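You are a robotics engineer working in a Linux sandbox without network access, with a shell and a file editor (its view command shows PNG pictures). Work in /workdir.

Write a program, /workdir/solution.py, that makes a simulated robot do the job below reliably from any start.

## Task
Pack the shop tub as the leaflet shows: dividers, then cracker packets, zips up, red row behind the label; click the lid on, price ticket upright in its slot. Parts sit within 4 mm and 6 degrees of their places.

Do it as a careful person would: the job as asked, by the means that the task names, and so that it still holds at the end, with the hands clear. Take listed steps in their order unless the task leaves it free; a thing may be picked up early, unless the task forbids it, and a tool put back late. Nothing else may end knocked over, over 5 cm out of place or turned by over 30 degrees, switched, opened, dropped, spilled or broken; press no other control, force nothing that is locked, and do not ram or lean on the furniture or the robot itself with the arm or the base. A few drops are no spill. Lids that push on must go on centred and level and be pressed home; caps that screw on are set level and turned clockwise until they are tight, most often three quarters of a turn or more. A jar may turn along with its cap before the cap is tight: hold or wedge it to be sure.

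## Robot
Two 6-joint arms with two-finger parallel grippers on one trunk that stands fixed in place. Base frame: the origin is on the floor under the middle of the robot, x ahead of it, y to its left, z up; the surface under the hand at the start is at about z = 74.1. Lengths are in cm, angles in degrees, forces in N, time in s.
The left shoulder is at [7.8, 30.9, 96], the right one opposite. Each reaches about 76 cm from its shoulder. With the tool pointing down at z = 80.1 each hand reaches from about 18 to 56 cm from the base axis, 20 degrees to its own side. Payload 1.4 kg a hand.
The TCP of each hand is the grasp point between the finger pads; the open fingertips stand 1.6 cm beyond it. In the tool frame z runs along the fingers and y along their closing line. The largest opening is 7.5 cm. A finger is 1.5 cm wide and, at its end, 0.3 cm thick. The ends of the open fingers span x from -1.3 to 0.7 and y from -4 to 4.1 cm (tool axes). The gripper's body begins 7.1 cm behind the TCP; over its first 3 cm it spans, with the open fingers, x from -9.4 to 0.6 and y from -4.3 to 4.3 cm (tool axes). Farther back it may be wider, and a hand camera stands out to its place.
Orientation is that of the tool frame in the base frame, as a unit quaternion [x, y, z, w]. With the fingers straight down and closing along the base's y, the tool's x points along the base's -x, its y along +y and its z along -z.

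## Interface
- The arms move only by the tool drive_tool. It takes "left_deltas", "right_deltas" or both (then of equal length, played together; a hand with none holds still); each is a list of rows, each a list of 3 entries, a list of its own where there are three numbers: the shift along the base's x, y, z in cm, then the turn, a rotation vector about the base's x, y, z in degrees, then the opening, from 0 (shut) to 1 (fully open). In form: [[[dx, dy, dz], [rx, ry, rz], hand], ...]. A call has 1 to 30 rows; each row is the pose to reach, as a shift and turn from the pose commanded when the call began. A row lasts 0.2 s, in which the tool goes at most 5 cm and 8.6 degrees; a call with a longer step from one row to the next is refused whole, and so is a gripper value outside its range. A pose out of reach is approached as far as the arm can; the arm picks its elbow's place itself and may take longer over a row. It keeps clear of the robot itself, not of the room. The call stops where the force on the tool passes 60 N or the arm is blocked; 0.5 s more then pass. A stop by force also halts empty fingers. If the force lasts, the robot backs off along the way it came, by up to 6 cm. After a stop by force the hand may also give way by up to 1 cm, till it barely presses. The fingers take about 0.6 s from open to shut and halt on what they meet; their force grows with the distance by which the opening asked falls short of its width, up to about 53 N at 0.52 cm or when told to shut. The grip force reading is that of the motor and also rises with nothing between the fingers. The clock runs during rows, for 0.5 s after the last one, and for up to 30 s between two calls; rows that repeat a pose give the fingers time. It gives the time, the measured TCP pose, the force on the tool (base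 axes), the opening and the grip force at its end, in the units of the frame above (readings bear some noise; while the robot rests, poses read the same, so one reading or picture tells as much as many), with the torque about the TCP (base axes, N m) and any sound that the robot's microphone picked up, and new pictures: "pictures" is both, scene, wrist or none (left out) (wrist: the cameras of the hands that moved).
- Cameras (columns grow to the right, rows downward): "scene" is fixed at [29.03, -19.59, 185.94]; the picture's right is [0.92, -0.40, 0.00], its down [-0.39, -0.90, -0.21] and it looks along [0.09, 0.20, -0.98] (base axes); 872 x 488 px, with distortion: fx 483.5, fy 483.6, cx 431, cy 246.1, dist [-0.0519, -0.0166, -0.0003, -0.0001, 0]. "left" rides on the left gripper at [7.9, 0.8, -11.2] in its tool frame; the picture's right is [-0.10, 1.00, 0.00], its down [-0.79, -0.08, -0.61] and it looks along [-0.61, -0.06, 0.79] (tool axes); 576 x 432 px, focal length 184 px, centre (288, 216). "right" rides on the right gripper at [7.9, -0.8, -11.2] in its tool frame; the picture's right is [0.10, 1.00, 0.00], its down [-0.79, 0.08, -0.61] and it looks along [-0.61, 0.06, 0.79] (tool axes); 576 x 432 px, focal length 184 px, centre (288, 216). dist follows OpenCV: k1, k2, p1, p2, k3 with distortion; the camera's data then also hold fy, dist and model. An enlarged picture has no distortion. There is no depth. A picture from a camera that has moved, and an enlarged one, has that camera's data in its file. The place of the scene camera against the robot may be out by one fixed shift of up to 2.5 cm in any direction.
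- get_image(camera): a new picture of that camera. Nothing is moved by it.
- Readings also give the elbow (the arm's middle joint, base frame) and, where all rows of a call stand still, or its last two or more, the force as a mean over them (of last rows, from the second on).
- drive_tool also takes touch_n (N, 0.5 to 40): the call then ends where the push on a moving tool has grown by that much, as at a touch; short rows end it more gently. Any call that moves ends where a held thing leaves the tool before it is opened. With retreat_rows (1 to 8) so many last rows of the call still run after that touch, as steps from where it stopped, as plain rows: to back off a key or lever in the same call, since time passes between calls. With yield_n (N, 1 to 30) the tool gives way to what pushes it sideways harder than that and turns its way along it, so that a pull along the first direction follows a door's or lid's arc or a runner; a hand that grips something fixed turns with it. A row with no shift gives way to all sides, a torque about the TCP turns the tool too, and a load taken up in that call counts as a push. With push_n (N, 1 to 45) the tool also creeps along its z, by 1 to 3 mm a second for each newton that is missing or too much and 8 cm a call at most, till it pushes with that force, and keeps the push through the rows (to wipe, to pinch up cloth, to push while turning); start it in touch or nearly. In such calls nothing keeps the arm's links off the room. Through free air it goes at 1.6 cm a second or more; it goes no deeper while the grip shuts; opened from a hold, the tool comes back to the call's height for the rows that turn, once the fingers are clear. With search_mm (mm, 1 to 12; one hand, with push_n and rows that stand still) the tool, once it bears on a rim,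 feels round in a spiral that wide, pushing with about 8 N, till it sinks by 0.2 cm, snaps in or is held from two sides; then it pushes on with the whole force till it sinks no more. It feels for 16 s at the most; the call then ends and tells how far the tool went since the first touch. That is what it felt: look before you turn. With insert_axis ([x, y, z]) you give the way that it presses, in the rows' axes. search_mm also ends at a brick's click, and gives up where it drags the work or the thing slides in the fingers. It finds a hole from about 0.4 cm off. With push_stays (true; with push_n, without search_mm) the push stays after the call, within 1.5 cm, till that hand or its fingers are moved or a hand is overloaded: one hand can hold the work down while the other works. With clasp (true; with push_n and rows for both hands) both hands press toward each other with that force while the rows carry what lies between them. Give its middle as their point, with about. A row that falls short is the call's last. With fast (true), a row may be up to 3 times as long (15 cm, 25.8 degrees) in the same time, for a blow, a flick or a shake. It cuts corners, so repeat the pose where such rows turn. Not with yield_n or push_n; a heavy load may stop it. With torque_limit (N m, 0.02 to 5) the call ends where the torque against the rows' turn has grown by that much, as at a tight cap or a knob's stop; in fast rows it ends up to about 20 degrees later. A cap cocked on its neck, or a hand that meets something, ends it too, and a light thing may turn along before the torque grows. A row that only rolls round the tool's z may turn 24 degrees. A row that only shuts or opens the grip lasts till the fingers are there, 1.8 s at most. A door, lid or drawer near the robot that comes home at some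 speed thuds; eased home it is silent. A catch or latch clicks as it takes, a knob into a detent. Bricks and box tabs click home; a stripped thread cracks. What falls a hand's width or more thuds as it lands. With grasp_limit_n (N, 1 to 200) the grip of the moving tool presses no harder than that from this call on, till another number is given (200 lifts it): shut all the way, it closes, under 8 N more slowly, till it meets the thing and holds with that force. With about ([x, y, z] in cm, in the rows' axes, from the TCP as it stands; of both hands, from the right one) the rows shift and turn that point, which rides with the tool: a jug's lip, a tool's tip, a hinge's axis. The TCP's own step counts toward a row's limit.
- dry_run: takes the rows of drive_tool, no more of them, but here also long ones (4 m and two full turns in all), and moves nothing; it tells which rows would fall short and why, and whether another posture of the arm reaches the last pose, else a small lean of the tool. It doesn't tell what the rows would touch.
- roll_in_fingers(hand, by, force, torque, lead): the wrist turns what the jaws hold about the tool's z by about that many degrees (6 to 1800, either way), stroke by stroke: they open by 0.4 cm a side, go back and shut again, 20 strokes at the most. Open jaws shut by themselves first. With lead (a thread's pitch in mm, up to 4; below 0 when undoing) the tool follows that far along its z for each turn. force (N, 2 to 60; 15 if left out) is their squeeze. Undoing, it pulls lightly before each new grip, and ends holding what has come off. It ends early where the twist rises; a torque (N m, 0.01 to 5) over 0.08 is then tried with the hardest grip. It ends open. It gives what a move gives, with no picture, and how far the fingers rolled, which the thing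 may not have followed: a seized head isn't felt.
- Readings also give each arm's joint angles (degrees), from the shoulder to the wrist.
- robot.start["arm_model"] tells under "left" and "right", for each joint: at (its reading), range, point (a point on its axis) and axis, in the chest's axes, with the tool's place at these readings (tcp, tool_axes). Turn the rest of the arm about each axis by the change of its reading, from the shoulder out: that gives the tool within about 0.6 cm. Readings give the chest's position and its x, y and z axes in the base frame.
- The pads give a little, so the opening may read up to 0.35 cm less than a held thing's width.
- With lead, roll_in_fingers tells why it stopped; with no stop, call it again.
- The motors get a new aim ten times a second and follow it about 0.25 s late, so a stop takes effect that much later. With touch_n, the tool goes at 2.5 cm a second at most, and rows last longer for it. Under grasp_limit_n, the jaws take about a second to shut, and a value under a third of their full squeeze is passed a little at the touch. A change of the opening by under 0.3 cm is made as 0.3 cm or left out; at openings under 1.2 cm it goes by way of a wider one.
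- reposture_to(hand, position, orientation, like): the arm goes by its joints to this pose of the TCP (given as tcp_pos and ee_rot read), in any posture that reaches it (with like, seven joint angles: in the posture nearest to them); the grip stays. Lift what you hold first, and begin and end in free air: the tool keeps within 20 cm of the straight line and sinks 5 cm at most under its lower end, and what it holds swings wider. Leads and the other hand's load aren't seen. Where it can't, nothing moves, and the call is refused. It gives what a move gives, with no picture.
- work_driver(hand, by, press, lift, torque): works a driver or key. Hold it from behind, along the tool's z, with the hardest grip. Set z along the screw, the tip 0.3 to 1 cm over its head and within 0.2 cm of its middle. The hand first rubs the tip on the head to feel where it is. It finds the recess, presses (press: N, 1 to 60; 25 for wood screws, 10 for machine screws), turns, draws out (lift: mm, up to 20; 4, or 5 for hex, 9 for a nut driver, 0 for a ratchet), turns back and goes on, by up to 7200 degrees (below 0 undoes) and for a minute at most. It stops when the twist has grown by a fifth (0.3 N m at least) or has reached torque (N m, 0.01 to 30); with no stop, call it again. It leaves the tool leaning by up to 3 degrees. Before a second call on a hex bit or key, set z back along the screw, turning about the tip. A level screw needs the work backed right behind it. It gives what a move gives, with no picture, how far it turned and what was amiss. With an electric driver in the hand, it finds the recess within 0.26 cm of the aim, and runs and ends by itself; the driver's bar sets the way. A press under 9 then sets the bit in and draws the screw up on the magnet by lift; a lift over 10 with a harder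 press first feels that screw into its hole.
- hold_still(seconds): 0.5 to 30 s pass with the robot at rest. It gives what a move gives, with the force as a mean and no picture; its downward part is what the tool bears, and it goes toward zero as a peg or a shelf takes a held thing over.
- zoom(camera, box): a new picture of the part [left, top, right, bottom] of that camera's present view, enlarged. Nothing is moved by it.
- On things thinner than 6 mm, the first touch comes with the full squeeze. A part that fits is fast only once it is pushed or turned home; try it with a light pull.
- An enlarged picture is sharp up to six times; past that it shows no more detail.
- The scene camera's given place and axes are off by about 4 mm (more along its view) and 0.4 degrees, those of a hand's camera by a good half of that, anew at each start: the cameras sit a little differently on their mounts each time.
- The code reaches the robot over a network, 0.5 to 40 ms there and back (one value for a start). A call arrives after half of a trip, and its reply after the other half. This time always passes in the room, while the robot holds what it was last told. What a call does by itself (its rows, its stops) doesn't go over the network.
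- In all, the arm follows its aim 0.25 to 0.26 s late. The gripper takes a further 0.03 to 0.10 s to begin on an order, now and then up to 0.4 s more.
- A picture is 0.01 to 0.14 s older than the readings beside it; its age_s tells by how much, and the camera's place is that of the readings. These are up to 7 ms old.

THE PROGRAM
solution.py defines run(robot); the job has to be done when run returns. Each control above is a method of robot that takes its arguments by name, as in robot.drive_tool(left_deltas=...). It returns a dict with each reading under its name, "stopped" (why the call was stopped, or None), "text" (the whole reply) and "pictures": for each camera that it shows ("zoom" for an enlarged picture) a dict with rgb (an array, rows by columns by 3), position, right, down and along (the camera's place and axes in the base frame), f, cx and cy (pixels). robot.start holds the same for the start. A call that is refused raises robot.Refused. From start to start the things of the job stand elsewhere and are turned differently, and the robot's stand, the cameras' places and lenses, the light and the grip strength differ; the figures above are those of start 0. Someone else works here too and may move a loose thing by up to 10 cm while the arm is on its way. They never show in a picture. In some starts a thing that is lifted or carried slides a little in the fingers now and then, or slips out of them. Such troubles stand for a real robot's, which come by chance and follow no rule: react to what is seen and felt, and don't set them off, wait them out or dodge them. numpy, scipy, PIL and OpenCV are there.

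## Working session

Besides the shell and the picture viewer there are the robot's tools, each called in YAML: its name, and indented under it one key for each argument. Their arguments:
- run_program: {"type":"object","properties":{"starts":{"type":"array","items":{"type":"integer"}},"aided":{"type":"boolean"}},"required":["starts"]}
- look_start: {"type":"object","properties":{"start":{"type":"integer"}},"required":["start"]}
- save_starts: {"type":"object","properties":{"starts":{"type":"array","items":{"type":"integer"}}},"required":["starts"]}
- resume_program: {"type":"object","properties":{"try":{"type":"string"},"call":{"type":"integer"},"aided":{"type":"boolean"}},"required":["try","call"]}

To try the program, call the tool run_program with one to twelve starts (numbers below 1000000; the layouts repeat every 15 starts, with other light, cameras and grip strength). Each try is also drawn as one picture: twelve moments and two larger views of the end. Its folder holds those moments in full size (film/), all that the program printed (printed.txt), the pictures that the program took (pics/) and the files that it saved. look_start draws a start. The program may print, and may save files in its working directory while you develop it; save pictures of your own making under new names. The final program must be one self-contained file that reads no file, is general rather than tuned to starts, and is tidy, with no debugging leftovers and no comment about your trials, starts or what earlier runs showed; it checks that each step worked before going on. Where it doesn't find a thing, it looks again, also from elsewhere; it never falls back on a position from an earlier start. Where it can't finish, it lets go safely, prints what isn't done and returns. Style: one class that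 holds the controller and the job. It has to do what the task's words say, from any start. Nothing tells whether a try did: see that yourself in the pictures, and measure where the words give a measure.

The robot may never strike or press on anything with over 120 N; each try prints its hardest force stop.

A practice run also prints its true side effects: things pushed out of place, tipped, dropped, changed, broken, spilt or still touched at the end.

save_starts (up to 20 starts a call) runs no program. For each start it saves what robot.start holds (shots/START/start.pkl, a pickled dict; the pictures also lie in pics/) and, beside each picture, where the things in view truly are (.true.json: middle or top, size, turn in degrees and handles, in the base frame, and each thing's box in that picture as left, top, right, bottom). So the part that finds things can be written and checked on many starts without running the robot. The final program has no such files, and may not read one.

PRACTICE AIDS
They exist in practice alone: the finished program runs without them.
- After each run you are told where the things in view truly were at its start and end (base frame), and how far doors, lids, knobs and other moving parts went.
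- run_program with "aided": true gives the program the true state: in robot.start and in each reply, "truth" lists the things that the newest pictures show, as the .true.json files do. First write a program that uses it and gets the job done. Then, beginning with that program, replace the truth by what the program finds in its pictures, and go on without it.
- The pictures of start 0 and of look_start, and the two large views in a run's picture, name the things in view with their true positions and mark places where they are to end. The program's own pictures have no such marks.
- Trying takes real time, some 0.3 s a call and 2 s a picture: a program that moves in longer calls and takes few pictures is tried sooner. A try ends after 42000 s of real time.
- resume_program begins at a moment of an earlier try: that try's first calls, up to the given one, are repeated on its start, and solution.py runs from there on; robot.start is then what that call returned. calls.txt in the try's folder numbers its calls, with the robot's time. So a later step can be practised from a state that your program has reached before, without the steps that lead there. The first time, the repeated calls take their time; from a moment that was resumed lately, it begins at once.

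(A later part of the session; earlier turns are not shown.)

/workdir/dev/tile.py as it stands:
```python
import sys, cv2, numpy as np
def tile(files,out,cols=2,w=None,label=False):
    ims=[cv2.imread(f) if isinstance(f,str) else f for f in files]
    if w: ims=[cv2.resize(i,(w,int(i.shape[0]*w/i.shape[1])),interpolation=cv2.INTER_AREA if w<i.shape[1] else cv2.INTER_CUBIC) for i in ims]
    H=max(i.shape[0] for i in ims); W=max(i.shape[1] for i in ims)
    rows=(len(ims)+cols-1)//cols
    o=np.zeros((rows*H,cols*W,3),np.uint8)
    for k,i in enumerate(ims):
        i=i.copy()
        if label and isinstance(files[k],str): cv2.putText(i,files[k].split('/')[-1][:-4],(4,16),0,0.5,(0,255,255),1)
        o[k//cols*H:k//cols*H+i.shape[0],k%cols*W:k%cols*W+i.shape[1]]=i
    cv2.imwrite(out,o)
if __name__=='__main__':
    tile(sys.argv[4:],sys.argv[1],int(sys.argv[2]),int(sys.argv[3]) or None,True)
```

```bash
cd /workdir && cat src/d_core.py
```

```text
class Packer:
    """The filter, the arms' control and the job."""

    PLAY = np.array([.15, .15, .15, .25, .25, .25])

    def __init__(self, robot):
        self.robot = robot
        self.mean, self.covariance = np.zeros(0), np.zeros((0, 0))
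        self.scale = self.unknown([.025])
        self.left, self.right = self.arms = [self.new_arm(name) for name in ('left', 'right')]
        self.read(robot.start)
        self.things, self.heard = [], ''
        self.prepare_job()

    # ------------------------------------------------------------ filter

    def unknown(self, sigma):
        slots = np.arange(len(sigma)) + len(self.mean)
        self.mean = np.r_[self.mean, np.zeros(len(sigma))]
        self.covariance = np.pad(self.covariance, (0, len(sigma)))
        self.covariance[slots, slots] = np.square(sigma)
        return slots

    def new_arm(self, name):
        start = self.robot.start
        data, camera = start['arm_model'][name], start['pictures'][name]
        chest = frame(np.array(start['chest axes']).T, start['chest position'])
        axes = np.array(data['axis'])[JOINTS] @ chest[:3, :3].T
        chain = Record(axes=axes / np.linalg.norm(axes, axis=1)[:, None], zero=np.array(data['at'])[JOINTS],
                       points=apply(chest, np.array(data['point'])[JOINTS]),
                       tool=self.squared(chest @ frame(np.array(data['tool_axes']).T, data['tcp'])))
        hand = frame(from_quaternion(start[name + '_ee_rot']), start[name + '_tcp_pos'])
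        eye = self.squared(frame(np.array([camera['right'], camera['down'], camera['along']]).T, camera['position']))
        limits = np.array(data['range'])[JOINTS] + (3, -3)
        limits[2, 0] = 30
        arm = Record(name=name, side=1 if name == 'left' else -1, chain=chain, limits=limits, joints=chain.zero,
                     mount=inverse(hand) @ eye, focal=camera['f'], size=np.array(camera['rgb'].shape[1::-1]),
                     offset=self.unknown([1, 1, 1, 3.5, 3.5, 3.5]), play=self.unknown(self.PLAY),
                     base=self.unknown([2.5, 2.5, 1.6] if name == 'left' else [0, 0, 1.6]),
                     seat=self.unknown(sigmas(.2, .25)), grip=1., parent=None)
        arm.slots = np.r_[arm.offset, arm.play, arm.base, arm.seat]
        return arm

    @staticmethod
    def squared(pose):
        left, _, right = np.linalg.svd(pose[:3, :3])
        return frame(left @ right, pose[:3, 3])

    def new_thing(self, name, shape, hull, repeats=(), enough=.6, **handling):
        """hull is the box to keep clear of; repeats are the steps at which the thing looks the same."""
        thing = Record(name=name, shape=shape, hull=np.reshape(hull, (3, 2)), repeats=repeats, enough=enough,
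                       parent=None, base=None, settled=True, fallen=False, stops=0,
                       slots=self.unknown([0.] * 6), **handling)
        self.things.append(thing)
        return thing

    def assume(self, thing, parent, base, sigma):
        """Starts a thing afresh at base in its parent's frame; no parent means on the table."""
        thing.parent, thing.base = parent, base
        self.mean[thing.slots] = self.covariance[thing.slots] = self.covariance[:, thing.slots] = 0
        self.loosen(thing, sigma)

    def assume_standing(self, thing, pose, length=5., angle=20.):
        base = shift(*pose[:2, 3]) @ turn(W, heading(pose))
        self.assume(thing, None, base, sigmas((length, length, .03), (.1, .1, angle)))

    def loosen(self, thing, sigma, about=np.eye(4)):
        """Adds to a thing's uncertainty, along and round the axes of a frame that is given in its own."""
        lever = np.kron(np.eye(2), about[:3, :3])
        lever[:3, 3:] = np.cross(about[:3, 3], about[:3, :3].T).T
        self.covariance[np.ix_(thing.slots, thing.slots)] += lever * np.square(sigma) @ lever.T

    def pose(self, item, state=None):
        """The pose of a thing or a hand, or with None that of the table."""
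        state = self.mean if state is None else state
        if item is None:
            return on_table()
        if not self.is_arm(item):
            return self.pose(item.parent, state) @ item.base @ twist(state[item.slots])
        pose = forward(item.chain, item.joints + state[item.offset] + state[item.play]) @ item.rest
        pose[:3, 3] = ORIGIN + (pose[:3, 3] + state[item.base] - ORIGIN) / (1 + state[self.scale[0]])
        return pose

    def is_arm(self, item):
        return item is self.left or item is self.right

    def eye(self, arm, state=None):
        state = self.mean if state is None else state
        mount = arm.mount @ twist(state[arm.seat])
        mount[:3, 3] /= 1 + state[self.scale[0]]
        return self.pose(arm, state) @ mount

    def seen_from(self, arm, thing, state=None):
        """A thing's pose in a camera's frame, and how its twist follows the filter's state."""
        state = self.mean if state is None else state
        slots, item = [*self.scale, *arm.slots], thing
        while item is not None:
            slots, item = slots + list(item.slots), item.parent
        pose = inverse(self.eye(arm, state)) @ self.pose(thing, state)
        slope = np.zeros((6, len(state)))
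        for slot in set(slots):
            nudged = state.copy()
            nudged[slot] += 1e-4
            slope[:, slot] = untwist(inverse(self.eye(arm, nudged) @ pose) @ self.pose(thing, nudged)) * 1e4
        return pose, slope

    def update(self, arm, thing, found):
        damp = np.linalg.inv(np.eye(6) + found.information * sigmas(.02, .06) ** 2)
        information, pull, state = damp @ found.information, damp @ found.pull, self.mean
        for _ in range(3):
            pose, slope = self.seen_from(arm, thing, state)
            cross = self.covariance @ slope.T
            gain = cross @ np.linalg.inv(np.eye(6) + information @ slope @ cross)
            away = untwist(inverse(found.pose) @ pose) + slope @ (self.mean - state)
            state = self.mean + gain @ (pull - information @ away)
        self.mean = state
        self.covariance -= gain @ information @ cross.T
        self.covariance = (self.covariance + self.covariance.T) / 2

    def read(self, reply):
        """Takes in the readings; the joints' play, wider in a stretched arm, is forgotten as they move."""
        for arm in self.arms:
            joints = np.array(reply[arm.name + '_joint angles'])[JOINTS]
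            travel = np.abs(joints - arm.joints)
            keep = np.exp(-travel / 3 - np.linalg.norm(travel) / 30)
            self.mean[arm.play] *= keep
            self.covariance[arm.play] *= keep[:, None]
            self.covariance[:, arm.play] *= keep
            stretched = np.clip((55 - joints[2]) / 20, 0, 1) * abs(self.mean[arm.offset[3]])
            self.covariance[arm.play, arm.play] += (1 - keep ** 2) * (1 + stretched ** 2) * self.PLAY ** 2
            self.covariance[arm.offset, arm.offset] += .03 ** 2 * np.linalg.norm(travel) / 30
            arm.joints, arm.width = joints, reply[arm.name + '_grip_width']
            arm.force = np.array(reply[arm.name + '_wrist_force'])
            arm.reading = frame(from_quaternion(reply[arm.name + '_ee_rot']), reply[arm.name + '_tcp_pos'])
            arm.rest = inverse(forward(arm.chain, joints)) @ arm.reading

    # ------------------------------------------------------------ looking

    def photograph(self, arm, points=None, margin=1.5):
        """A picture enlarged to show the points, or else the whole view."""
        half, middle = arm.size / 2, arm.size / 2
        if points is not None:
            points = apply(inverse(self.eye(arm)), points)
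            spots = np.clip(project(Record(focal=arm.focal, centre=half), points), 0, arm.size)
            reach = np.ptp(spots, axis=0) / 2 + margin * arm.focal / max(np.median(points[:, 2]), 5)
            half = np.ceil(np.clip((reach / half).max(), 1 / 6, 1) * half / (4, 3) - 1e-6) * (4, 3)
            middle = np.clip((spots.min(0) + spots.max(0)) // 2, half, arm.size - half)
        reply = self.robot.zoom(camera=arm.name, box=[int(k) for k in (*(middle - half), *(middle + half))])
        picture = reply['pictures']['zoom']
        return Record(arm=arm, rgb=np.asarray(picture['rgb'], np.float32), focal=picture['f'], covers=[],
                      centre=np.array([picture['cx'], picture['cy']]) - .5)

    def whole(self, thing):
        """A thing's model together with the parts that are settled in it."""
        parts = [part for part in self.things if part.parent is thing and part.settled]
        return joined(thing.shape, *(placed(part.shape, part.base) for part in parts)) if parts else thing.shape

    def extent(self, *things):
        return np.vstack([apply(self.pose(thing), self.whole(thing).edges[:, POINT]) for thing in things])

    def cover(self, view, thing):
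        back = inverse(self.eye(view.arm))
        others = [(other, other.shape) for other in self.things if other.base is not None and other is not thing
                  and not (other.parent is thing and other.settled)]
        others += [(arm, hand_model(arm.width)) for arm in self.arms]
        view.covers = [(back @ self.pose(item), shape.blocks) for item, shape in others]

    def measure(self, view, thing, starts=(None,), reach=None):
        expected, slope = self.seen_from(view.arm, thing)
        spread, shape = slope @ self.covariance @ slope.T, self.whole(thing)
        self.cover(view, thing)
        return max((fit(view, shape, expected, spread, start, reach) for start in starts),
                   key=lambda found: found.agreed * found.score * (1 - .15 * (found.surprise > 50)))

    def jolt(self, thing):
        """Allows for a slip of a thing in the fingers, or for a nudge where it stands."""
        if self.is_arm(thing.parent):
            self.loosen(thing, sigmas((.5, .05, .5), (1 + 5 * thing.fallen, 6, 1)), thing.grasp)
        elif thing.parent is None and not thing.fallen:
            self.loosen(thing, sigmas((.4, .4, 0), (0, 0, 2.5)))
        else:
            self.loosen(thing, sigmas(.3, 3))

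    def track(self, view, thing):
        """Corrects the filter by a thing that the picture shows about where it is expected."""
        found = self.measure(view, thing)
        before = self.covariance.copy()
        if found.score < .95:
            self.jolt(thing)
            expected, slope = self.seen_from(view.arm, thing)
            draws = np.random.default_rng(0).multivariate_normal(ZERO.repeat(2), slope @ self.covariance @ slope.T, 8)
            starts = [None] + [expected @ twist(1.2 * draw) for draw in draws]
            if thing.repeats and found.score < .8:
                pose = self.pose(thing)
                starts += self.guesses(view, thing, pose[:2, 3], (8, 8), heading(pose) + np.arange(-9, 10, 3))[0][:5]
            elif self.is_arm(thing.parent):
                pivot = thing.grasp
                starts += [expected @ pivot @ turn(V, angle) @ inverse(pivot) for angle in range(-27, 28, 6)]
            moved = self.measure(view, thing, starts)
            if moved.agreed > 1.12 * found.agreed + 2 and moved.score > found.score or found.surprise > 50:
                found = moved
            else:
                self.covariance = before.copy()
        if found.score < thing.enough or found.surprise > 50 or found.agreed < 6:
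            self.covariance = before
            return False
        self.update(view.arm, thing, found)
        return True

    def guesses(self, view, thing, middle, extent, yaws):
        """Likely poses, in the camera's frame, of a thing within extent of middle, and their error in px."""
        eye = self.eye(view.arm)
        grid = np.mgrid[-extent[0]:extent[0] + .1:.8, -extent[1]:extent[1] + .1:.8, 0:1].reshape(3, -1).T
        centre = inverse(eye) @ on_table(*middle)
        slack = int(np.clip(.6 * view.focal / np.linalg.norm(centre[:3, 3]), 2, 9))
        poses = [centre @ turn(W, yaw) for yaw in yaws]
        return search(view, self.whole(thing), poses, grid @ eye[:3, :3], slack, 10), 2.2 * slack

    def candidate(self, view, thing, middle, extent, yaws):
        """The best fit of a thing that stands within extent of middle, and its pose; changes nothing."""
        eye, (starts, reach) = self.eye(view.arm), self.guesses(view, thing, middle, extent, yaws)
        before, fits = (self.mean.copy(), self.covariance.copy(), thing.parent, thing.base), []
        for _ in range(4):
            for start in starts:
                self.assume_standing(thing, eye @ start, 8., 25.)
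                fits.append(self.measure(view, thing, reach=reach))
            best = np.argmax([found.agreed * found.score * (found.surprise < 40) for found in fits])
            if best < len(fits) - len(starts):
                break
            starts = [fits[best].pose @ shift(way * u, way * v) for u, v in thing.repeats for way in (-1, 1)]
        self.mean, self.covariance, thing.parent, thing.base = before
        return fits[best], eye @ fits[best].pose

    def make_out(self, views, part, middle, extent):
        """The fit of a part that lies anyhow within extent of middle, from pairs of views."""
        if not views:
            return Record(pose=np.eye(4), merit=0)
        grid = np.mgrid[0:2 * extent + 6:.5, 0:2 * extent + 6:.5, 0:16:.5]
        space = Record(low=np.r_[middle[:2] - extent - 3, ORIGIN[2] + .1], step=.5, size=grid.shape[1:])
        grid, points = grid.reshape(3, -1).T + space.low, np.zeros((0, 3))
        space.taken = self.room(grid, part, self.tub, self.tray, self.rack, exact=True) < .3
        if part.wrinkled:
            points = thinned(np.vstack([wrinkles(*pair) for pair in zip(views[::2], views[1::2])]))
            points = points[(self.room(points, part, exact=True) > .4) & (points[:, 2] > ORIGIN[2] + .8)
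                            & (np.abs(points - middle)[:, :2].max(1) < extent + 2)]
        counts = np.bincount(cells_of(space, points), minlength=len(grid)).reshape(space.size)
        space.skin = np.minimum(gaussian_filter(counts * 1., .9) * 2, 1).ravel()
        for view in views[::2]:
            view.open = ~np.any([hidden(apply(inverse(view.eye @ cover), grid), inverse(cover)[:3, 3], blocks)
                                 for cover, blocks in view.covers], axis=0)
        fits = [fit_all(views, points, part.shape, start) for start in sift(views[::2], space, part.shape.edges, 10)]
        core = (box_points(part.hull) + part.hull.mean(1)) / 2
        for found in fits:
            found.merit *= space.taken[cells_of(space, apply(found.pose, core))].mean() < .5
        self.fits = fits
        return max(fits, key=lambda found: found.merit)

    def find(self, arm, thing, middle, extent, yaws):
        """Searches the camera's view for a standing thing, then an enlargement of the likeliest place."""
        corners = np.array([(x, y, z) for x in (-1, 1) for y in (-1, 1) for z in (0, 1)])
        view = self.photograph(arm, apply(on_table(*middle), corners * (*extent, 9)), 5.)
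        _, pose = self.candidate(view, thing, middle, extent, yaws)
        view = self.photograph(arm, apply(pose, self.whole(thing).edges[:, POINT]), 4.)
        found, pose = self.candidate(view, thing, pose[:2, 3], (4.8, 4.8), heading(pose) + np.arange(-16, 17, 4))
        if found.score < thing.enough or found.agreed < 20 or found.surprise > 40:
            return False
        expected, slope = self.seen_from(arm, thing)
        away = untwist(inverse(expected) @ found.pose)[:2]
        if away @ np.linalg.solve(slope[:2] @ self.covariance @ slope[:2].T, away) > 12:
            self.assume_standing(thing, pose, 8., 25.)
        self.update(arm, thing, found)
        return True

    # ------------------------------------------------------------ moving

    def joints_for(self, arm, target, near=None):
        """The joint readings that truly bring the hand to target, or None if it is out of reach."""
        error = self.mean[arm.offset] + self.mean[arm.play]
        position = ORIGIN + (target[:3, 3] - ORIGIN) * (1 + self.mean[self.scale[0]]) - self.mean[arm.base]
        if near is None:
            bearing = self.bearing(arm, position)
            spin = np.clip((heading(target @ turn(V, 180)) - bearing + 180) % 360 - 180, -110, 110)
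            near = np.array([-arm.side * bearing, 45, 75, 45, 90, arm.side * spin])
        joints, miss = solve_joints(arm.chain, frame(target[:3, :3], position) @ inverse(arm.rest), near + error,
                                    arm.limits + error[:, None])
        return joints - error if miss < .03 else None

    def reaches(self, arm, *targets):
        return all(self.joints_for(arm, target) is not None for target in targets)

    def drive(self, arm, path, grip=None, **options):
        """Plays joint readings as rows; returns why the call was stopped, if it was."""
        arm.grip = arm.grip if grip is None else float(np.clip(grip, 0, 1))
        poses = [forward(arm.chain, joints) @ arm.rest for joints in path]
        for first in range(0, len(poses), 18):
            rows, last = [], arm.reading
            for pose in poses[first:first + 18]:
                step = untwist(inverse(last) @ pose)
                count = int(np.ceil(max(np.linalg.norm(step[:3]) / 4.8, np.linalg.norm(step[3:]) / DEG / 8.2, .5)))
                for between in (blend(last, pose, (k + 1) / count) for k in range(count)):
                    spin = turn_vector(between[:3, :3] @ arm.reading[:3, :3].T) / DEG
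                    rows.append([(between[:3, 3] - arm.reading[:3, 3]).tolist(), spin.tolist(), arm.grip])
                last = pose
            reply = self.robot.drive_tool(**{arm.name + '_deltas': rows[:30]}, pictures='none', **options)
            self.read(reply)
            self.heard += reply.get('heard') or ''
            if 'left the tool' in (reply['stopped'] or ''):
                raise Slipped('a thing slipped out of the %s hand' % arm.name)
            if reply['stopped']:
                return reply['stopped']
        return None

    def glide(self, arm, *targets, pace=2.5, wait=0, **options):
        """Moves the hand along straight lines after wait rows; pace is in cm a row."""
        path, joints, last = [arm.joints] * wait, arm.joints, self.pose(arm)
        for target in targets:
            step = untwist(inverse(last) @ target)
            count = int(np.ceil(max(np.linalg.norm(step[:3]), np.linalg.norm(step[3:]) / DEG / 2.4, .01) / pace))
            for k in range(count):
                joints = self.joints_for(arm, blend(last, target, (k + 1) / count), joints)
                if joints is None:
                    raise Setback('a place is out of the %s arm\'s reach' % arm.name)
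                path.append(joints)
            last = target
        return self.drive(arm, path, **options)

    def carried(self, arm):
        return next((thing for thing in self.things if thing.parent is arm), None)

    def probes(self, arm, opening):
        """Points on the outside of a hand, its camera and its load, in the tool's frame."""
        points = [hand_points(opening)]
        load = self.carried(arm)
        if load is not None:
            points.append(apply(self.in_hand(load), box_points(load.hull)))
        return np.vstack(points)

    def in_hand(self, thing):
        return thing.base @ twist(self.mean[thing.slots])

    def room(self, points, *ignore, exact=False):
        """How far each of the points stays from the things on the table: from their hulls, unless exact."""
        least = np.full(len(points), np.inf)
        for thing in self.things:
            if not self.is_arm(thing.parent) and not any(thing is other for other in ignore):
                local = apply(inverse(self.pose(thing)), points)
                for box in thing.shape.solids if exact else [thing.hull]:
                    least = np.minimum(least, np.maximum(box[:, 0] - local, local - box[:, 1]).max(1))
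        return least

    def headroom(self, points, *ignore):
        return np.minimum(self.room(points, *ignore), points[:, 2] - ORIGIN[2]).min()

    def pose_at(self, arm, joints):
        now, arm.joints = arm.joints, joints
        pose, arm.joints = self.pose(arm), now
        return pose

    def raised(self, arm, pose, rise):
        """Joints for a pose lifted by rise, with the fingers leant outward as far as the reach asks."""
        across = np.cross(W, self.outward(arm, pose))
        for lean in range(0, 41, 5):
            joints = self.joints_for(arm, frame(rotation(-across * lean * DEG) @ pose[:3, :3], pose[:3, 3] + rise * W))
            if joints is not None:
                return joints
        return None

    def travel(self, arm, target, opening=None):
        """Moves the hand through free air by its joints, in as low an arch as clears everything."""
        goal, start = self.joints_for(arm, target), self.pose(arm)
        if goal is None:
            raise Setback('a place is out of the %s arm\'s reach' % arm.name)
        probes, best = self.probes(arm, max(arm.width, opening or 0)), None
        ends = min(self.headroom(apply(pose, probes)) for pose in (start, target))
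        for rise in (0, 2, 4, 7, 10):
            stops = [self.raised(arm, pose, rise) for pose in (start, target)] if rise else []
            path = [arm.joints]
            for stop in [joints for joints in stops if joints is not None] + [goal]:
                count = 1 + int(np.abs(stop - path[-1]).max() / 4)
                path += list(np.linspace(path[-1], stop, count + 1)[1:])
            middle = path[len(path) // 4:-(len(path) // 4) or None]
            room = min(self.headroom(apply(self.pose_at(arm, joints), probes)) - needed
                       for part, needed in ((path, min(ends - .2, 1.5)), (middle, min(ends + .5, 1.5)))
                       for joints in part)
            if best is None or room > best[0] + .05:
                best = room, path
            if room >= 0:
                break
        path = best[1]
        path = path[1:-1] + [(path[-2] + 3 * goal) / 4, goal]
        if self.drive(arm, path, None if opening is None else opening / OPEN):
            raise Setback('the %s arm was stopped on its way' % arm.name)

    def above(self, arm, pose, rise):
        """The pose lifted by rise, or by as much of it as the arm reaches."""
        for part in (1, .8, .6, .4, .2):
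            joints = self.raised(arm, pose, rise * part)
            if joints is not None:
                return self.pose_at(arm, joints)
        return pose

    def lift(self, arm, straight, rise):
        """Takes the hand up by rise, of which the first part is straight up."""
        pose = self.pose(arm)
        steps = [shift(z=height) @ pose for height in range(1, straight + 1)]
        self.glide(arm, *[step for step in steps if self.reaches(arm, step)][-1:], self.above(arm, pose, rise), pace=1.6)

    def press(self, arm, force, rows=8):
        self.drive(arm, [arm.joints] * rows, push_n=force, insert_axis=[0, 0, -1])

    def relax(self, arm):
        """Eases off a press, by which the soft joints have been bent."""
        for _ in range(4):
            if arm.force[2] > 7:
                self.glide(arm, shift(z=(arm.force[2] - 3) / 25) @ self.pose(arm), pace=.6)

    def set_grip(self, arm, opening, **options):
        """Opens or shuts the fingers to so many cm."""
        self.drive(arm, [arm.joints] * 2, opening / OPEN, **options)

    def vantage(self, arm, point, yaw, pitch, roll, distance, ahead=10.):
        """The hand's pose that shows a point so many degrees ahead of the fingers' direction."""
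        pose = tool(yaw, pitch, roll)
        ray = pose[:3, :3] @ (-np.sin(ahead * DEG), 0, np.cos(ahead * DEG))
        return shift(*(point - distance * ray - pose[:3, :3] @ arm.mount[:3, 3])) @ pose

    def bearing(self, arm, point):
        way = point - arm.chain.points[0]
        return np.arctan2(way[1], way[0]) / DEG

    def outward(self, arm, pose):
        return turn(W, self.bearing(arm, pose[:3, 3]))[:3, 0]

    def height(self, pose):
        return pose[2, 3] - ORIGIN[2]
```

```bash
cd /workdir && cat src/b_shapes.py; cat dev/drop.py; tail -3 dev/e2.py; cat dev/lg.sh
```

```text
# ---------------------------------------------------------------- edge models
# A thing's axes: u along its length, v across (the tub's label faces -v), w up from its foot.

# A tint mixes red, green, blue, and the least and the greatest of the three. Yellow has two mixes,
# as it may lie before a darker ground or before a paler yellow.
TINTS = {'green': [(-1, 1, 0, 0, 0)], 'blue': [(-1, 0, 1, 0, 0)], 'red': [(1, -1, 0, 0, 0)],
         'yellow': [(.7, .5, -1, 0, 0), (.4, .4, -1.5, 0, 0)], 'pale': [(-.2, .2, 1, 0, 0)],
         'bright': [(.33, .34, .33, 0, 0)], 'pink': [(.7, -1.3, .6, 0, 0)], 'grey': [(0, 0, 0, 1.3, -1)]}
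TINT_MIX = np.array([(mixes[0], mixes[-1]) for mixes in TINTS.values()], np.float32)
POINT, ALONG, FACE, OTHER = (slice(k, k + 3) for k in (0, 3, 6, 9))
TINT, BAR, WEIGHT, RADIUS, ROUGH = range(12, 17)

TUB = Record(length=9.44, width=5.98, height=9.64, floor=.32, groove=3.02, row=2.91, cell=6.17)
PLATE = Record(long=9.085, short=5.615, height=5.3, half=.1)
PACKET = Record(width=2.7, half=1.01, height=8.48,
                skin=[(2.76, .03, 8.38), (2.63, .03, -.16), (2.08, .41, -.05), (0, .48, -.04), (2.17, .72, 1.15),
                      (2.06, .84, 4.49), (0, .96, 1.37), (0, 1., 5.12), (1.63, .99, 3.4)])
SKIN = ConvexHull([(end * u, side * v, w) for u, v, w in PACKET.skin for end in (-1, 1) for side in (-1, 1)])
TRAY = Record(pitch=6.85, row=4.81, foot=.585, height=3.44)
RACK = Record(pitch=2.5, foot=.585, height=1.73, length=4.13)
TICKET = Record(width=2.92, height=4.83, band=3.6)
LID = Record(length=9.8, width=6.35, height=.9, ridge=3.53, half=.77, top=2.9, seat=9.15, floor=1.7)
COLOURS = {'red': (.07, .0), 'orange': (.05, -.04), 'green': (-.03, -.05), 'white': (0, 0)}


def edge(start, end, face, tint, other=ZERO, bar=0., weight=1., radius=0., rough=.05, step=.5):
    """Samples of an edge whose tint falls toward face; with other, only where it is an outline."""
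    start, end = np.array(start, float), np.array(end, float)
    length = np.linalg.norm(end - start)
    count = max(1, round(length / step))
    points = start + (end - start) * ((np.arange(count) + .5) / count)[:, None]
    rest = np.r_[(end - start) / length, face, other, list(TINTS).index(tint), bar, weight, radius, rough]
    return np.c_[points, np.tile(rest, (count, 1))]


def model(edges=(), blocks=(), convex=False, panes=()):
    """Edge samples, blocks (u0, u1, v0, v1, w0, w1) that hide what lies behind, and panes that do not."""
    blocks, panes = (np.sort(np.array(boxes, float).reshape(-1, 3, 2), axis=2) for boxes in (blocks, panes))
    return Record(edges=np.vstack([np.zeros((0, 17)), *edges]), blocks=blocks, inner=blocks[:0] if convex else blocks,
                  solids=np.vstack([blocks, panes]))


def placed(shape, pose, panes=()):
    edges = shape.edges.copy()
    edges[:, POINT] = apply(pose, edges[:, POINT])
    for part in (ALONG, FACE, OTHER):
        edges[:, part] = edges[:, part] @ pose[:3, :3].T
    return model([edges], apply(pose, shape.blocks.transpose(0, 2, 1)).transpose(0, 2, 1), not len(shape.inner), panes)


def joined(*shapes):
    return model([shape.edges for shape in shapes], np.vstack([shape.blocks for shape in shapes]))


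def plate_model(length, height, tint, tops, bottoms, notches=(), upright=True):
    """Of an upright plate the top shows as a lit bar; else it is an outline like the other sides."""
    half, edges = PLATE.half, []
    for side in (-1, 1):
        v = side * half
        edges += [edge((a, 0, height), (b, 0, height), side * V, tint, radius=.085) if upright
                  else edge((a, v, height), (b, v, height), W, tint, side * V) for a, b in tops]
        edges += [edge((a, v, 0), (b, v, 0), -W, tint, side * V, weight=.6) for a, b in bottoms]
        for end in (-1, 1):
            edges.append(edge((end * length, v, .5), (end * length, v, height - .5), end * U, tint, side * V, step=.3))
            edges += [edge((u - end * .15, v, low), (u - end * .15, v, high), end * U, tint, side * V, weight=.5)
                      for u, low, high in notches]
    return model(edges, [(-length, length, -half, half, 0, height)])


def long_model(upright=True):
    return plate_model(PLATE.long, PLATE.height, 'yellow', [(-8.7, 8.7)], [(-8.6, -3.6), (-2.4, 2.4), (3.6, 8.6)],
                       [(u, .5, 2.5) for u in (-TUB.groove, TUB.groove)], upright)


def short_model(upright=True):
    return plate_model(PLATE.short, PLATE.height, 'blue', [(-5.3, -3.4), (-2.4, -.5), (.5, 2.4), (3.4, 5.3)],
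                       [(-5.2, 5.2)], [(u, 2.9, 4.8) for u in (-TUB.row, 0, TUB.row)], upright)


def ticket_model(upright=True):
    card = plate_model(TICKET.width, TICKET.height, 'pale', [(-2.7, 2.7)], [(-2.7, 2.7)])
    white, band = (plate_model(TICKET.width, height, tint, [(-2.7, 2.7)], [(-2.7, 2.7)], upright=False)
                   for height, tint in ((TICKET.band, 'pale'), (TICKET.height - TICKET.band, 'red')))
    return card if upright else joined(white, placed(band, shift(z=TICKET.band)))


def rack_model():
    edges, blocks = [], []
    for slot in range(-3, 3):
        for side in (-1, 1):
            near, far = (slot * RACK.pitch + side * v for v in (.165, .853))
            blocks.append((-RACK.length, RACK.length, near, far, 0, RACK.height))
            edges += [edge((-3.8, v, RACK.height), (3.8, v, RACK.height), face, 'bright', weight=.3, step=.9)
                      for v, face in ((near, -side * V), (far, side * V))]
    return model(edges, blocks)


def tray_model():
    length, outer, inner, top, edges, blocks = 10.42, 1.617, 1.139, TRAY.height, [], []
    for row in range(4):
        v = (row - 1.5) * TRAY.row
        for side in (-1, 1):
            edges.append(edge((-length, v + side * outer, top), (length, v + side * outer, top), side * V, 'green',
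                              step=.7))
            edges += [edge((u - 2.9, v + side * inner, top), (u + 2.9, v + side * inner, top), -side * V, 'green',
                           step=.7) for u in (-TRAY.pitch, 0, TRAY.pitch)]
            edges += [edge((side * u, v - 1, top), (side * u, v + 1, top), side * face, 'green', step=.3)
                      for u, face in ((3.08, -U), (3.70, U), (9.82, -U), (length, U))]
            blocks += [(-length, length, v + side * inner, v + side * outer, 0, top),
                       (side * 9.82, side * length, v - outer, v + outer, 0, top)]
    return model(edges, blocks, panes=[(-length, length, -8.85, 8.85, 0, top)])


def packet_model():
    """A pillow: wherever its skin turns away from the eye, it shows greyer than what lies behind."""
    width, half, height = PACKET.width, PACKET.half, PACKET.height
    edges = []
    for face, corners in enumerate(SKIN.simplices):
        for k, other in enumerate(SKIN.neighbors[face]):
            normals, (start, end) = SKIN.equations[[face, other], :3], SKIN.points[np.delete(corners, k)]
            over_hollow = abs(start[1] - end[1]) > .1 and max(start[2], end[2]) > 7
            if face < other and normals[0] @ normals[1] < .999 and not over_hollow:
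                edges.append(edge(start, end, normals[0], 'grey', normals[1], rough=.09, step=.35))
    edges += [edge((u, 0, 7.2), (u, 0, 8.3), np.sign(u) * U, 'grey', np.sign(v) * V, rough=.09, step=.3)
              for u, v, _ in SKIN.points[:4]]
    return model(edges, [(-2.2, 2.2, -half, half, 0, 6.4), (-width, width, -.4, .4, 0, height)], True)


def tub_model():
    length, width, edges, walls = 9.33, 5.845, [], []
    for side in (-1, 1):
        for w, weight in ((9.546, 1.), (.15, .5)):
            edges.append(edge((-9, side * width, w), (9, side * width, w), V, 'pale', bar=.2, weight=weight))
            edges.append(edge((side * length, -5.5, w), (side * length, 5.5, w), U, 'pale', bar=.2, weight=weight))
        edges.append(edge((side * 4.18, -6, 1.2), (side * 4.18, -6, 3.5), side * U, 'red', step=.3))
        edges.append(edge((-3.9, -6, 2.35 + side * 1.45), (3.9, -6, 2.35 + side * 1.45), side * W, 'red'))
        walls += [(-length, length, side * width - .12, side * width + .12, 0, TUB.height),
                  (side * length - .12, side * length + .12, -width, width, 0, TUB.height)]
    floor = -length, length, -width, width, 0, TUB.floor
    return model(edges, [(-4.1, 4.1, -5.97, -5.87, 1., 3.7)], panes=[floor, *walls])


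def lid_model():
    radius, edges = .35, []
    length, width = LID.length - radius, LID.width - radius
    for side in (-1, 1):
        for w, face in ((LID.height - radius, W), (radius, -W)):
            edges.append(edge((-9, side * width, w), (9, side * width, w), side * V, 'pink', face, radius=radius))
            edges.append(edge((side * length, -5.6, w), (side * length, 5.6, w), side * U, 'pink', face, radius=radius))
    return model(edges, [(-LID.length, LID.length, -LID.width, LID.width, 0, LID.height),
                         (-LID.ridge, LID.ridge, -LID.half, LID.half, LID.height, LID.top)], True)


def hand_model(opening):
    levels = [(1.7, .4, -1.6, .45), (.4, -.9, -2.7, .7), (-.9, -2.4, -3.9, 1.25), (-2.4, -4, -5.2, 1.8),
              (-4, -5.6, -6.5, 2.4)]
    blocks = [(back, .75, side * (opening / 2 - .05), side * (opening / 2 + thick), low, high)
              for low, high, back, thick in levels for side in (-1, 1)]
    return model([], blocks + [(-9.4, .8, -5.5, 5.5, -20, -5.6)])



def hand_points(opening, spacing=2.5):
    boxes = [*hand_model(opening).blocks[:-1], ((-9.4, .8), (-5, 5), (-12, -7)), ((5.5, 10), (-3, 3), (-14, -9.9))]
    return np.vstack([box_points(box, spacing) for box in boxes])
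class D3(Dev):
    when=None
    def drive(s,arm,path,grip=None,**o):
        if s.when is not None and s.carried(arm) is not None:
            n,frac=s.when; s.when=(n-1,frac) if n else None
            if n==0:
                k=max(1,int(len(path)*frac)); path=list(path)+[path[-1]]*6
                if k>12: Dev.drive(s,arm,path[:k-8]); path=path[k-8:]; k=8
                rows=[]
                for i,j in enumerate(path[:k+3]):
                    p=forward(arm.chain,j)@arm.rest; rows.append([(p[:3,3]-arm.reading[:3,3]).tolist(),(turn_vector(p[:3,:3]@arm.reading[:3,:3].T)/DEG).tolist(),(.15+arm.width/7.5)*(i>=k)])
                arm.grip=rows[-1][2]; s.read(s.robot.drive_tool(**{arm.name+'_deltas':rows},pictures='none',fast=True))
                raise Slipped('x')
        return Dev.drive(s,arm,path,grip,**o)
    def truth(s,part):
        T=[t for c in ('scene','left','right') for t in s.robot.get_image(camera=c).get('truth') or [] if all(w in t['name'] for w in part.name.split())]
        k=1+s.mean[s.scale[0]]; tub=[t for t in s.robot.get_image(camera='scene').get('truth') or [] if t['name']=='shop tub']
        if not T or not tub: return
        mid=(apply(s.pose(part),part.hull.mean(1))-apply(s.pose(s.tub),(0,0,TUB.height/2)))*k+tub[0]['centre']
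        t=min(T,key=lambda t:np.linalg.norm(mid-t['centre'])); print('# truth err',(mid-t['centre']).round(1),'yaw',t['yaw'],'tilt',t['tilt'],'' if np.linalg.norm(mid-t['centre'])<1.2 else sorted({(*t['centre'],t['yaw'],t['tilt']) for t in T}))
    def hunt(s,part):
        try: Dev.hunt(s,part)
        finally: s.truth(part)
def drops(s,steps,first=0,last=99,rng=None):
    rng=rng or np.random.default_rng(int(np.asarray(s.robot.start['pictures']['scene']['rgb']).sum())); out=[]
    steps=[int(rng.choice(k)) for k in steps]
    for i,(name,step) in enumerate(s.steps()):
        if first<=i<=last:
            print('=== STEP',i,name); s.step=i; t=s.now
            if i in steps: s.when=w=(int(rng.choice([0,1,1,1,2])),round(rng.uniform(.1,1),2)); print('# drop',w)
            r=s.attempt(step); s.when=None
            if i in steps or r: out.append('%d:%.0fs%s'%(i,s.now-t,' FAIL' if r else ''))
            s.save(('fail%02d' if r else 's%02d')%i)
            if r and (i<7 or any(s.carried(a) for a in s.arms)): break
    s.report(); _print(*out); audit(s)
def say(*a):
    print(*a)
    if not a[0].startswith(('SLIP','SETB')): _print(*a)
    if not a[0].startswith(('SLIP','SETB')): _print(*a)
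def experiment(robot):
    drops(D3(robot),[(7,8,9),(10,11,12),(13,14,15),(16,17,18),(20,),(21,)])
#!/bin/sh
# lg.sh run step from to
awk "/=== STEP $2 /,/=== STEP $(($2+1)) /" /workdir/runs/$1/log.txt | grep -E "^(t[0-9]|  v|   miss|SET|SLIP|#)" | sed -E 's/ err \[[^]]*\]//; s/stopped in row.*/STOP/; s/ +/ /g; s/ f [0-9]+$//; s/[{}'"'"']//g' | sed -n "${3:-1},${4:-999}p" | cut -c1-150
```

```bash
cd /workdir && cat dev/hook.py; cat dev/off.py; cat dev/ed.py
```

```text
# ================================================================ dev hooks
import pickle, time, traceback, os
np.set_printoptions(precision=2, suppress=True, linewidth=200)
def xyz(T): return np.r_[T[:3,3],heading(T)].round(2)
def six(T):
    e=untwist(T); return np.r_[e[:3],e[3:]/DEG].round(2)
def draw(im,view,shape,pose):
    e=visible(view,shape,pose)
    if not len(e): return
    x,n,sc,_=outline(view,e,pose); y,_,q=match(view,e,pose,3)
    for a,b,m,qq,w,s in zip(x,y,n,q,e[:,WEIGHT],sc):
        t=np.array([-m[1],m[0]])*2; c=(0,255,0) if qq>.3*w and np.linalg.norm(a-b)<max(1.2,.05*s) else (0,0,255)
        cv2.line(im,tuple(((a-t)*16).astype(int)),tuple(((a+t)*16).astype(int)),c,1,cv2.LINE_AA,4)
_print=print; _log=[]
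def print(*a,**k):
    if not _log: _log.append(open('log.txt','w'))
    _print(*a,file=_log[0],flush=True)
def say(*a): print(*a); _print(*a)
def reshape(s):
    if hasattr(s,'level'):
        for a in s.arms: s.mean[a.base[2]]-=s.mean[s.level[0]]*(1+s.mean[s.scale[0]])
        J=np.eye(len(s.mean)); J[s.level[0]]=0
        for a in s.arms: J[a.base[2],s.level[0]]=-1
        s.covariance=J@s.covariance@J.T; del s.level
        for p in [s.site]+[getattr(t,'origin',None) for t in s.things]:
            if p is not None: p[2,3]=74
    M={'tub':tub_model,'rack':rack_model,'tray':tray_model,'lid':lid_model,'ticket':ticket_model,'short divider':short_model,'long divider':long_model}; C={}
    for t in s.things:
        k=t.name if t.name in M else 'p'
        if k=='tub' and t.hull[2,1]>10: t.shape=placed(lid_model(),shift(z=LID.seat),[(-TUB.length,TUB.length,-TUB.width,TUB.width,0,TUB.height)]); continue
        if k not in C: C[k]=M.get(k,packet_model)()
        t.shape=C[k]; t.__dict__.setdefault('fallen',False)
        if k in('ticket','short divider','long divider'): t.shapes=C[k],M[k](False); t.shape=t.shapes[t.fallen]
        else: t.shapes=[t.shape]*2
class Dev(Packer):
    n=0; verbose=True
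    def state(s):
        return {k:v for k,v in s.__dict__.items() if k not in('robot',)}
    def photograph(s,arm,*a,**k):
        v=Packer.photograph(s,arm,*a,**k); s.n+=1; v.n=s.n
        v.im=v.rgb[:,:,::-1].astype(np.uint8); cv2.imwrite('v%03d.png'%s.n,v.im); v.im=np.clip(255*(v.im/255)**.75,0,255).astype(np.uint8)
        st=s.state(); st['covariance']=st['covariance'].astype(np.float64)
        import gzip; pickle.dump((st,arm.name,v.focal,v.centre),gzip.open('v%03d.pkl'%s.n,'wb',1))
        return v
    def measure(s,view,thing,*a,**k):
        f=Packer.measure(s,view,thing,*a,**k); s._f=f; s._all=getattr(s,'_all',[])[-3:]+[f]; return f
    def track(s,view,thing):
        e0=inverse(s.eye(view.arm))@s.pose(thing); s._all=[]; ok=Packer.track(s,view,thing); A=s._all
        f=s._f if ok else A[0]; s.note(view,thing,f,ok,e0,'JOLT' if ok and f is not A[0] else 'track'); s._all=[]; return ok
    def note(s,view,thing,f,ok,e0,what):
        s.cover(view,thing); draw(view.im,view,s.whole(thing),f.pose); cv2.imwrite('o%03d.jpg'%view.n,view.im)
        f.view=None; s._f=None
        print('  v%03d %s %s %s %s sc %.2f n %.0f sur %.1f d'%(view.n,view.arm.name[0],what,thing.name,'ok' if ok else 'FAIL',f.score,f.agreed,f.surprise),six(inverse(e0)@f.pose),'f %.0f'%view.focal)
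    def update(s,arm,thing,found):
        Packer.update(s,arm,thing,found); s._f=found
    def candidate(s,view,thing,*a,**k):
        t=time.time(); f,p=Packer.candidate(s,view,thing,*a,**k); s.note(view,thing,f,True,f.pose,'cand %.1fs %s'%(time.time()-t,xyz(p))); return f,p
    def read(s,reply):
        Packer.read(s,reply); s.now=reply['time_s']
        odd=[l for l in reply.get('text','').split('\n') if l.strip() and not l.startswith(('time_s','left_','right_','chest','heard','stopped','picture')) and 'joints allow' not in l]
        if odd and reply is not s.robot.start: print('#TEXT',' | '.join(odd)[:300])
    def drive(s,arm,path,grip=None,**o):
        goal=forward(arm.chain,path[-1])@arm.rest; r=Packer.drive(s,arm,path,grip,**o)
        if s.verbose: print('t%.1f %s'%(s.now,arm.name[0]),s.pose(arm)[:3,3].round(2),'err',np.r_[arm.reading[:3,3]-goal[:3,3],turn_vector(arm.reading[:3,:3]@goal[:3,:3].T)/DEG].round(2),'w',arm.width,'F',arm.force,{k:v for k,v in o.items() if k!='insert_axis'} or '',(r or '')[:75],s.heard)
        return r
    def make_out(s,views,part,middle,extent):
        t=time.time(); b=Packer.make_out(s,views,part,middle,extent); F=s.__dict__.pop('fits',[b,b]); i=[x is b for x in F].index(True); mid=lambda p:apply(p,part.hull.mean(1))
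        print('# made out',part.name,'v',s.n,mid(b.pose).round(1),'yaw %.0f tilt %.0f'%(heading(b.pose),np.degrees(np.arccos(b.pose[2,2]))),'M %.2f flip %.2f next %.2f'%(b.merit,F[i^1].merit,max([x.merit for x in F if np.linalg.norm(mid(x.pose)-mid(b.pose))>2],default=0)),'%.0fs'%(time.time()-t))
        for v in views: draw(v.im,v,part.shape,inverse(v.eye)@b.pose); cv2.imwrite('o%03d.jpg'%v.n,v.im)
        V=[Record(rgb=v.rgb.astype(np.uint8),focal=v.focal,centre=v.centre,covers=v.covers,eye=v.eye) for v in views]
        pickle.dump((s.state(),part,middle,extent,V),open('hunt%03d.pkl'%s.n,'wb')); return b
    def safest(s,part,holds,*a):
        t=time.time(); r=Packer.safest(s,part,holds,*a)
        print('# safest risk %.1f'%r[0],r[1] and (r[1].name,'cost %.2f op %.1f'%(r[2].cost,r[2].opening),r[2].grasp[:3,3].round(1),'z',(s.pose(part)@r[2].grasp)[:3,2].round(2)),'%.0fs'%(time.time()-t)); return r
    def meeting(s,part,hover):
        p,g=Packer.meeting(s,part,hover); a=part.parent
        print('# meeting',s.joints_for(a,p@inverse(s.in_hand(part))).round(),s.joints_for(s.other(a),p@g).round()); return p,g
    def hunt(s,part):
        Packer.hunt(s,part); s.save('hunted%d'%s.robot.calls)
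    def lose(s,part):
        say('SLIP at step',getattr(s,'step',0),part.name,'t',s.now,xyz(s.pose(part))); print(traceback.format_exc()); Packer.lose(s,part); s.save('slip%d'%s.robot.calls)
    def debug(s,*a): print(*a)
    def miss(s,part,goal):
        m=Packer.miss(s,part,goal); print('   miss',six(inverse(s.pose(s.tub)@goal)@s.pose(part)),'own',s.mean[part.slots]/sigmas(1,1)); return m
    def attempt(s,step):
        def logged():
            try: return step()
            except Exception as e: print(traceback.format_exc()); say('SETBACK step',s.step,repr(e)); raise
        return Packer.attempt(s,logged)
    def report(s):
        sd=np.sqrt(np.diag(s.covariance))
        print('scale %.4f %.4f'%(s.mean[s.scale[0]],sd[s.scale[0]]))
        for a in s.arms:
            print(a.name,'off',s.mean[a.offset],sd[a.offset],'base',s.mean[a.base],'seat',s.mean[a.seat]/sigmas(1,1),sd[a.seat]/sigmas(1,1))
        for t in (s.tub,s.rack,s.tray,s.lid): print(t.name,xyz(s.pose(t)))
    def save(s,name):
        pickle.dump(s.state(),open(name+'.pkl','wb')); print('SAVED',name,'t',s.now,'call',s.robot.calls)
    @classmethod
    def load(cls,robot,path):
        s=cls.__new__(cls); s.__dict__.update(pickle.load(open(path,'rb'))); s.robot=robot; reshape(s); s.read(robot.start); return s
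class Counting:
    def __init__(s,robot): s.r=robot; s.start=robot.start; s.Refused=robot.Refused; s.calls=0
    def __getattr__(s,k):
        def f(**o): s.calls+=1; return getattr(s.r,k)(**o)
        return f
def resume(robot,run,name):
    import re
    s=Dev.load(robot,'/workdir/runs/%s/%s.pkl'%(run,name))
    m=re.search(r'SAVED %s t \S+ call (\d+)'%name,open('/workdir/runs/%s/log.txt'%run).read()); robot.calls=int(m.group(1)) if m else 0
    return s
def play(s,first=0,last=99):
    for i,(name,step) in enumerate(s.steps()):
        if first<=i<=last:
            print('=== STEP',i,name); s.step=i
            if s.attempt(step) is not None: s.save('fail'); say('GAVE UP at',i,name); break
            s.save('s%02d'%i)
    s.report(); say('done t %.0f pics %d'%(s.now,s.n))
def audit(s):
    T={}
    for c in ('scene','left','right'):
        for t in s.robot.get_image(camera=c).get('truth') or []: T[(t['name'],*np.round(t['centre'],0))]=t
    T=list(T.values()); tub=[t for t in T if t['name']=='shop tub']
    if not tub: return
    tub=tub[0]; k=1+s.mean[s.scale[0]]; B=inverse(shift(*tub['centre'])@turn(W,tub['yaw'])); worst={}
    for t in T:
        p=apply(B,t['centre'])/k+(0,0,TUB.height/2); n=t['name']; yaw=(t['yaw']-tub['yaw']+45)%90-45
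        if 'packet' in n: G=[(u*TUB.cell,(list(COLOURS).index(n.split()[0])-1.5)*TUB.row,TUB.floor+4.23) for u in(-1,0,1)]; n='packet'
        elif 'short' in n: G=[(u*TUB.groove,0,TUB.floor+2.65) for u in(-1,1)]
        elif 'long' in n: G=[(0,u*TUB.row,TUB.floor+2.65) for u in(-1,0,1)]
        elif 'lid' in n: G=[(0,0,LID.seat+LID.top/2)]
        elif 'ticket' in n: G=[(0,0,LID.seat+LID.floor+TICKET.height/2)]
        else: continue
        d=min((p-g for g in G),key=np.linalg.norm); print('  audit',t['name'],d,'yaw %.1f tilt %.1f'%(yaw,t['tilt']))
        w=worst.setdefault(n.split()[-1][:3] if 'div' not in n else 'div',[0,0,0,0]); w[0]+=1; w[1:]=np.maximum(w[1:],(np.linalg.norm(d),abs(yaw),t['tilt']))
    say('AUDIT',' '.join('%s%d %.2f y%.0f t%.0f;'%(n,*w) for n,w in worst.items()))
def run(robot):
    t=time.time(); robot=Counting(robot)
    try: experiment(robot)
    except Exception: print(traceback.format_exc()); say(traceback.format_exc()[-300:])
    say('real %.0f s'%(time.time()-t))
def auto(robot,cls=None):
    import re,glob
    best=None
    for f in sorted(glob.glob('/workdir/runs/*/log.txt')):
        for name,t,c in re.findall(r'SAVED (\w+) t (\S+) call (\d+)',open(f).read()):
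            if abs(float(t)-robot.start['time_s'])<3 and os.path.exists(f[:-7]+name+'.pkl'):
                st=pickle.load(open(f[:-7]+name+'.pkl','rb'))
                if 'left' not in st: continue
                d=sum(np.abs(st[a].joints-np.array(robot.start[a+'_joint angles'])[JOINTS]).sum() for a in('left','right'))+abs(float(t)-robot.start['time_s'])*.1
                if best is None or d<best[0]: best=d,f.split('/')[-2],name
    say('resume',best); s=resume(robot,*best[1:])
    if cls: s.__class__=cls
    fresh=Packer.__new__(Packer); fresh.mean,fresh.covariance=np.zeros(0),np.zeros((0,0)); fresh.left,fresh.right,fresh.things=s.left,s.right,[]; fresh.prepare_job()
    for k,v in fresh.__dict__.items(): s.__dict__.setdefault(k,v)
    for t in s.things:
        f=next(f for f in fresh.things if t.name.endswith(f.name))
        for k,v in f.__dict__.items():
            if k not in t.__dict__ or k in('enough','post','rolls','opening','release','squeeze','bite'): setattr(t,k,v)
    s.resumed=best[2]; return s
"""offline helpers: import solution (dev build) and load saved views"""
import sys,gzip,pickle,numpy as np,cv2,os
sys.path.insert(0,'/workdir'); sys.path.insert(0,'/workdir/dev')
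import types
S=types.ModuleType('S')
import glob
src=''.join(open(f).read() for f in sorted(glob.glob('/workdir/src/*.py')))+open('/workdir/dev/hook.py').read()
exec(compile(src,'solution','exec'),S.__dict__)
S.print=print
globals().update({k:v for k,v in S.__dict__.items() if not k.startswith('__') and k!='print'})
from tile import tile
def load(run,n):
    st,name,f,c=pickle.load(gzip.open('/workdir/runs/%s/v%03d.pkl'%(run,n)))
    s=Packer.__new__(Packer); s.__dict__.update(st)
    S.reshape(s)
    rgb=cv2.imread('/workdir/runs/%s/v%03d.png'%(run,n))[:,:,::-1].astype(np.float32).copy()
    return s,Record(arm=getattr(s,name),rgb=rgb,focal=f,centre=c,covers=[])
def canvas(v,g=.75): return np.clip(255*(v.rgb[:,:,::-1]/255)**g,0,255).astype(np.uint8).copy()
def state(run,name):
    s=Packer.__new__(Packer); s.__dict__.update(pickle.load(open('/workdir/runs/%s/%s.pkl'%(run,name),'rb'))); S.reshape(s); return s
def sub(p,old,new,count=1):
    s=open(p).read(); assert old in s,(p,old); open(p,'w').write(s.replace(old,new,count))
def between(p,a,b,new):
    s=open(p).read(); i=s.index(a); j=s.index(b,i); open(p,'w').write(s[:i]+new+s[j:])
A,B,C,D,E=('/workdir/src/%s.py'%n for n in ('a_geo','b_shapes','c_vision','d_core','e_job'))
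```

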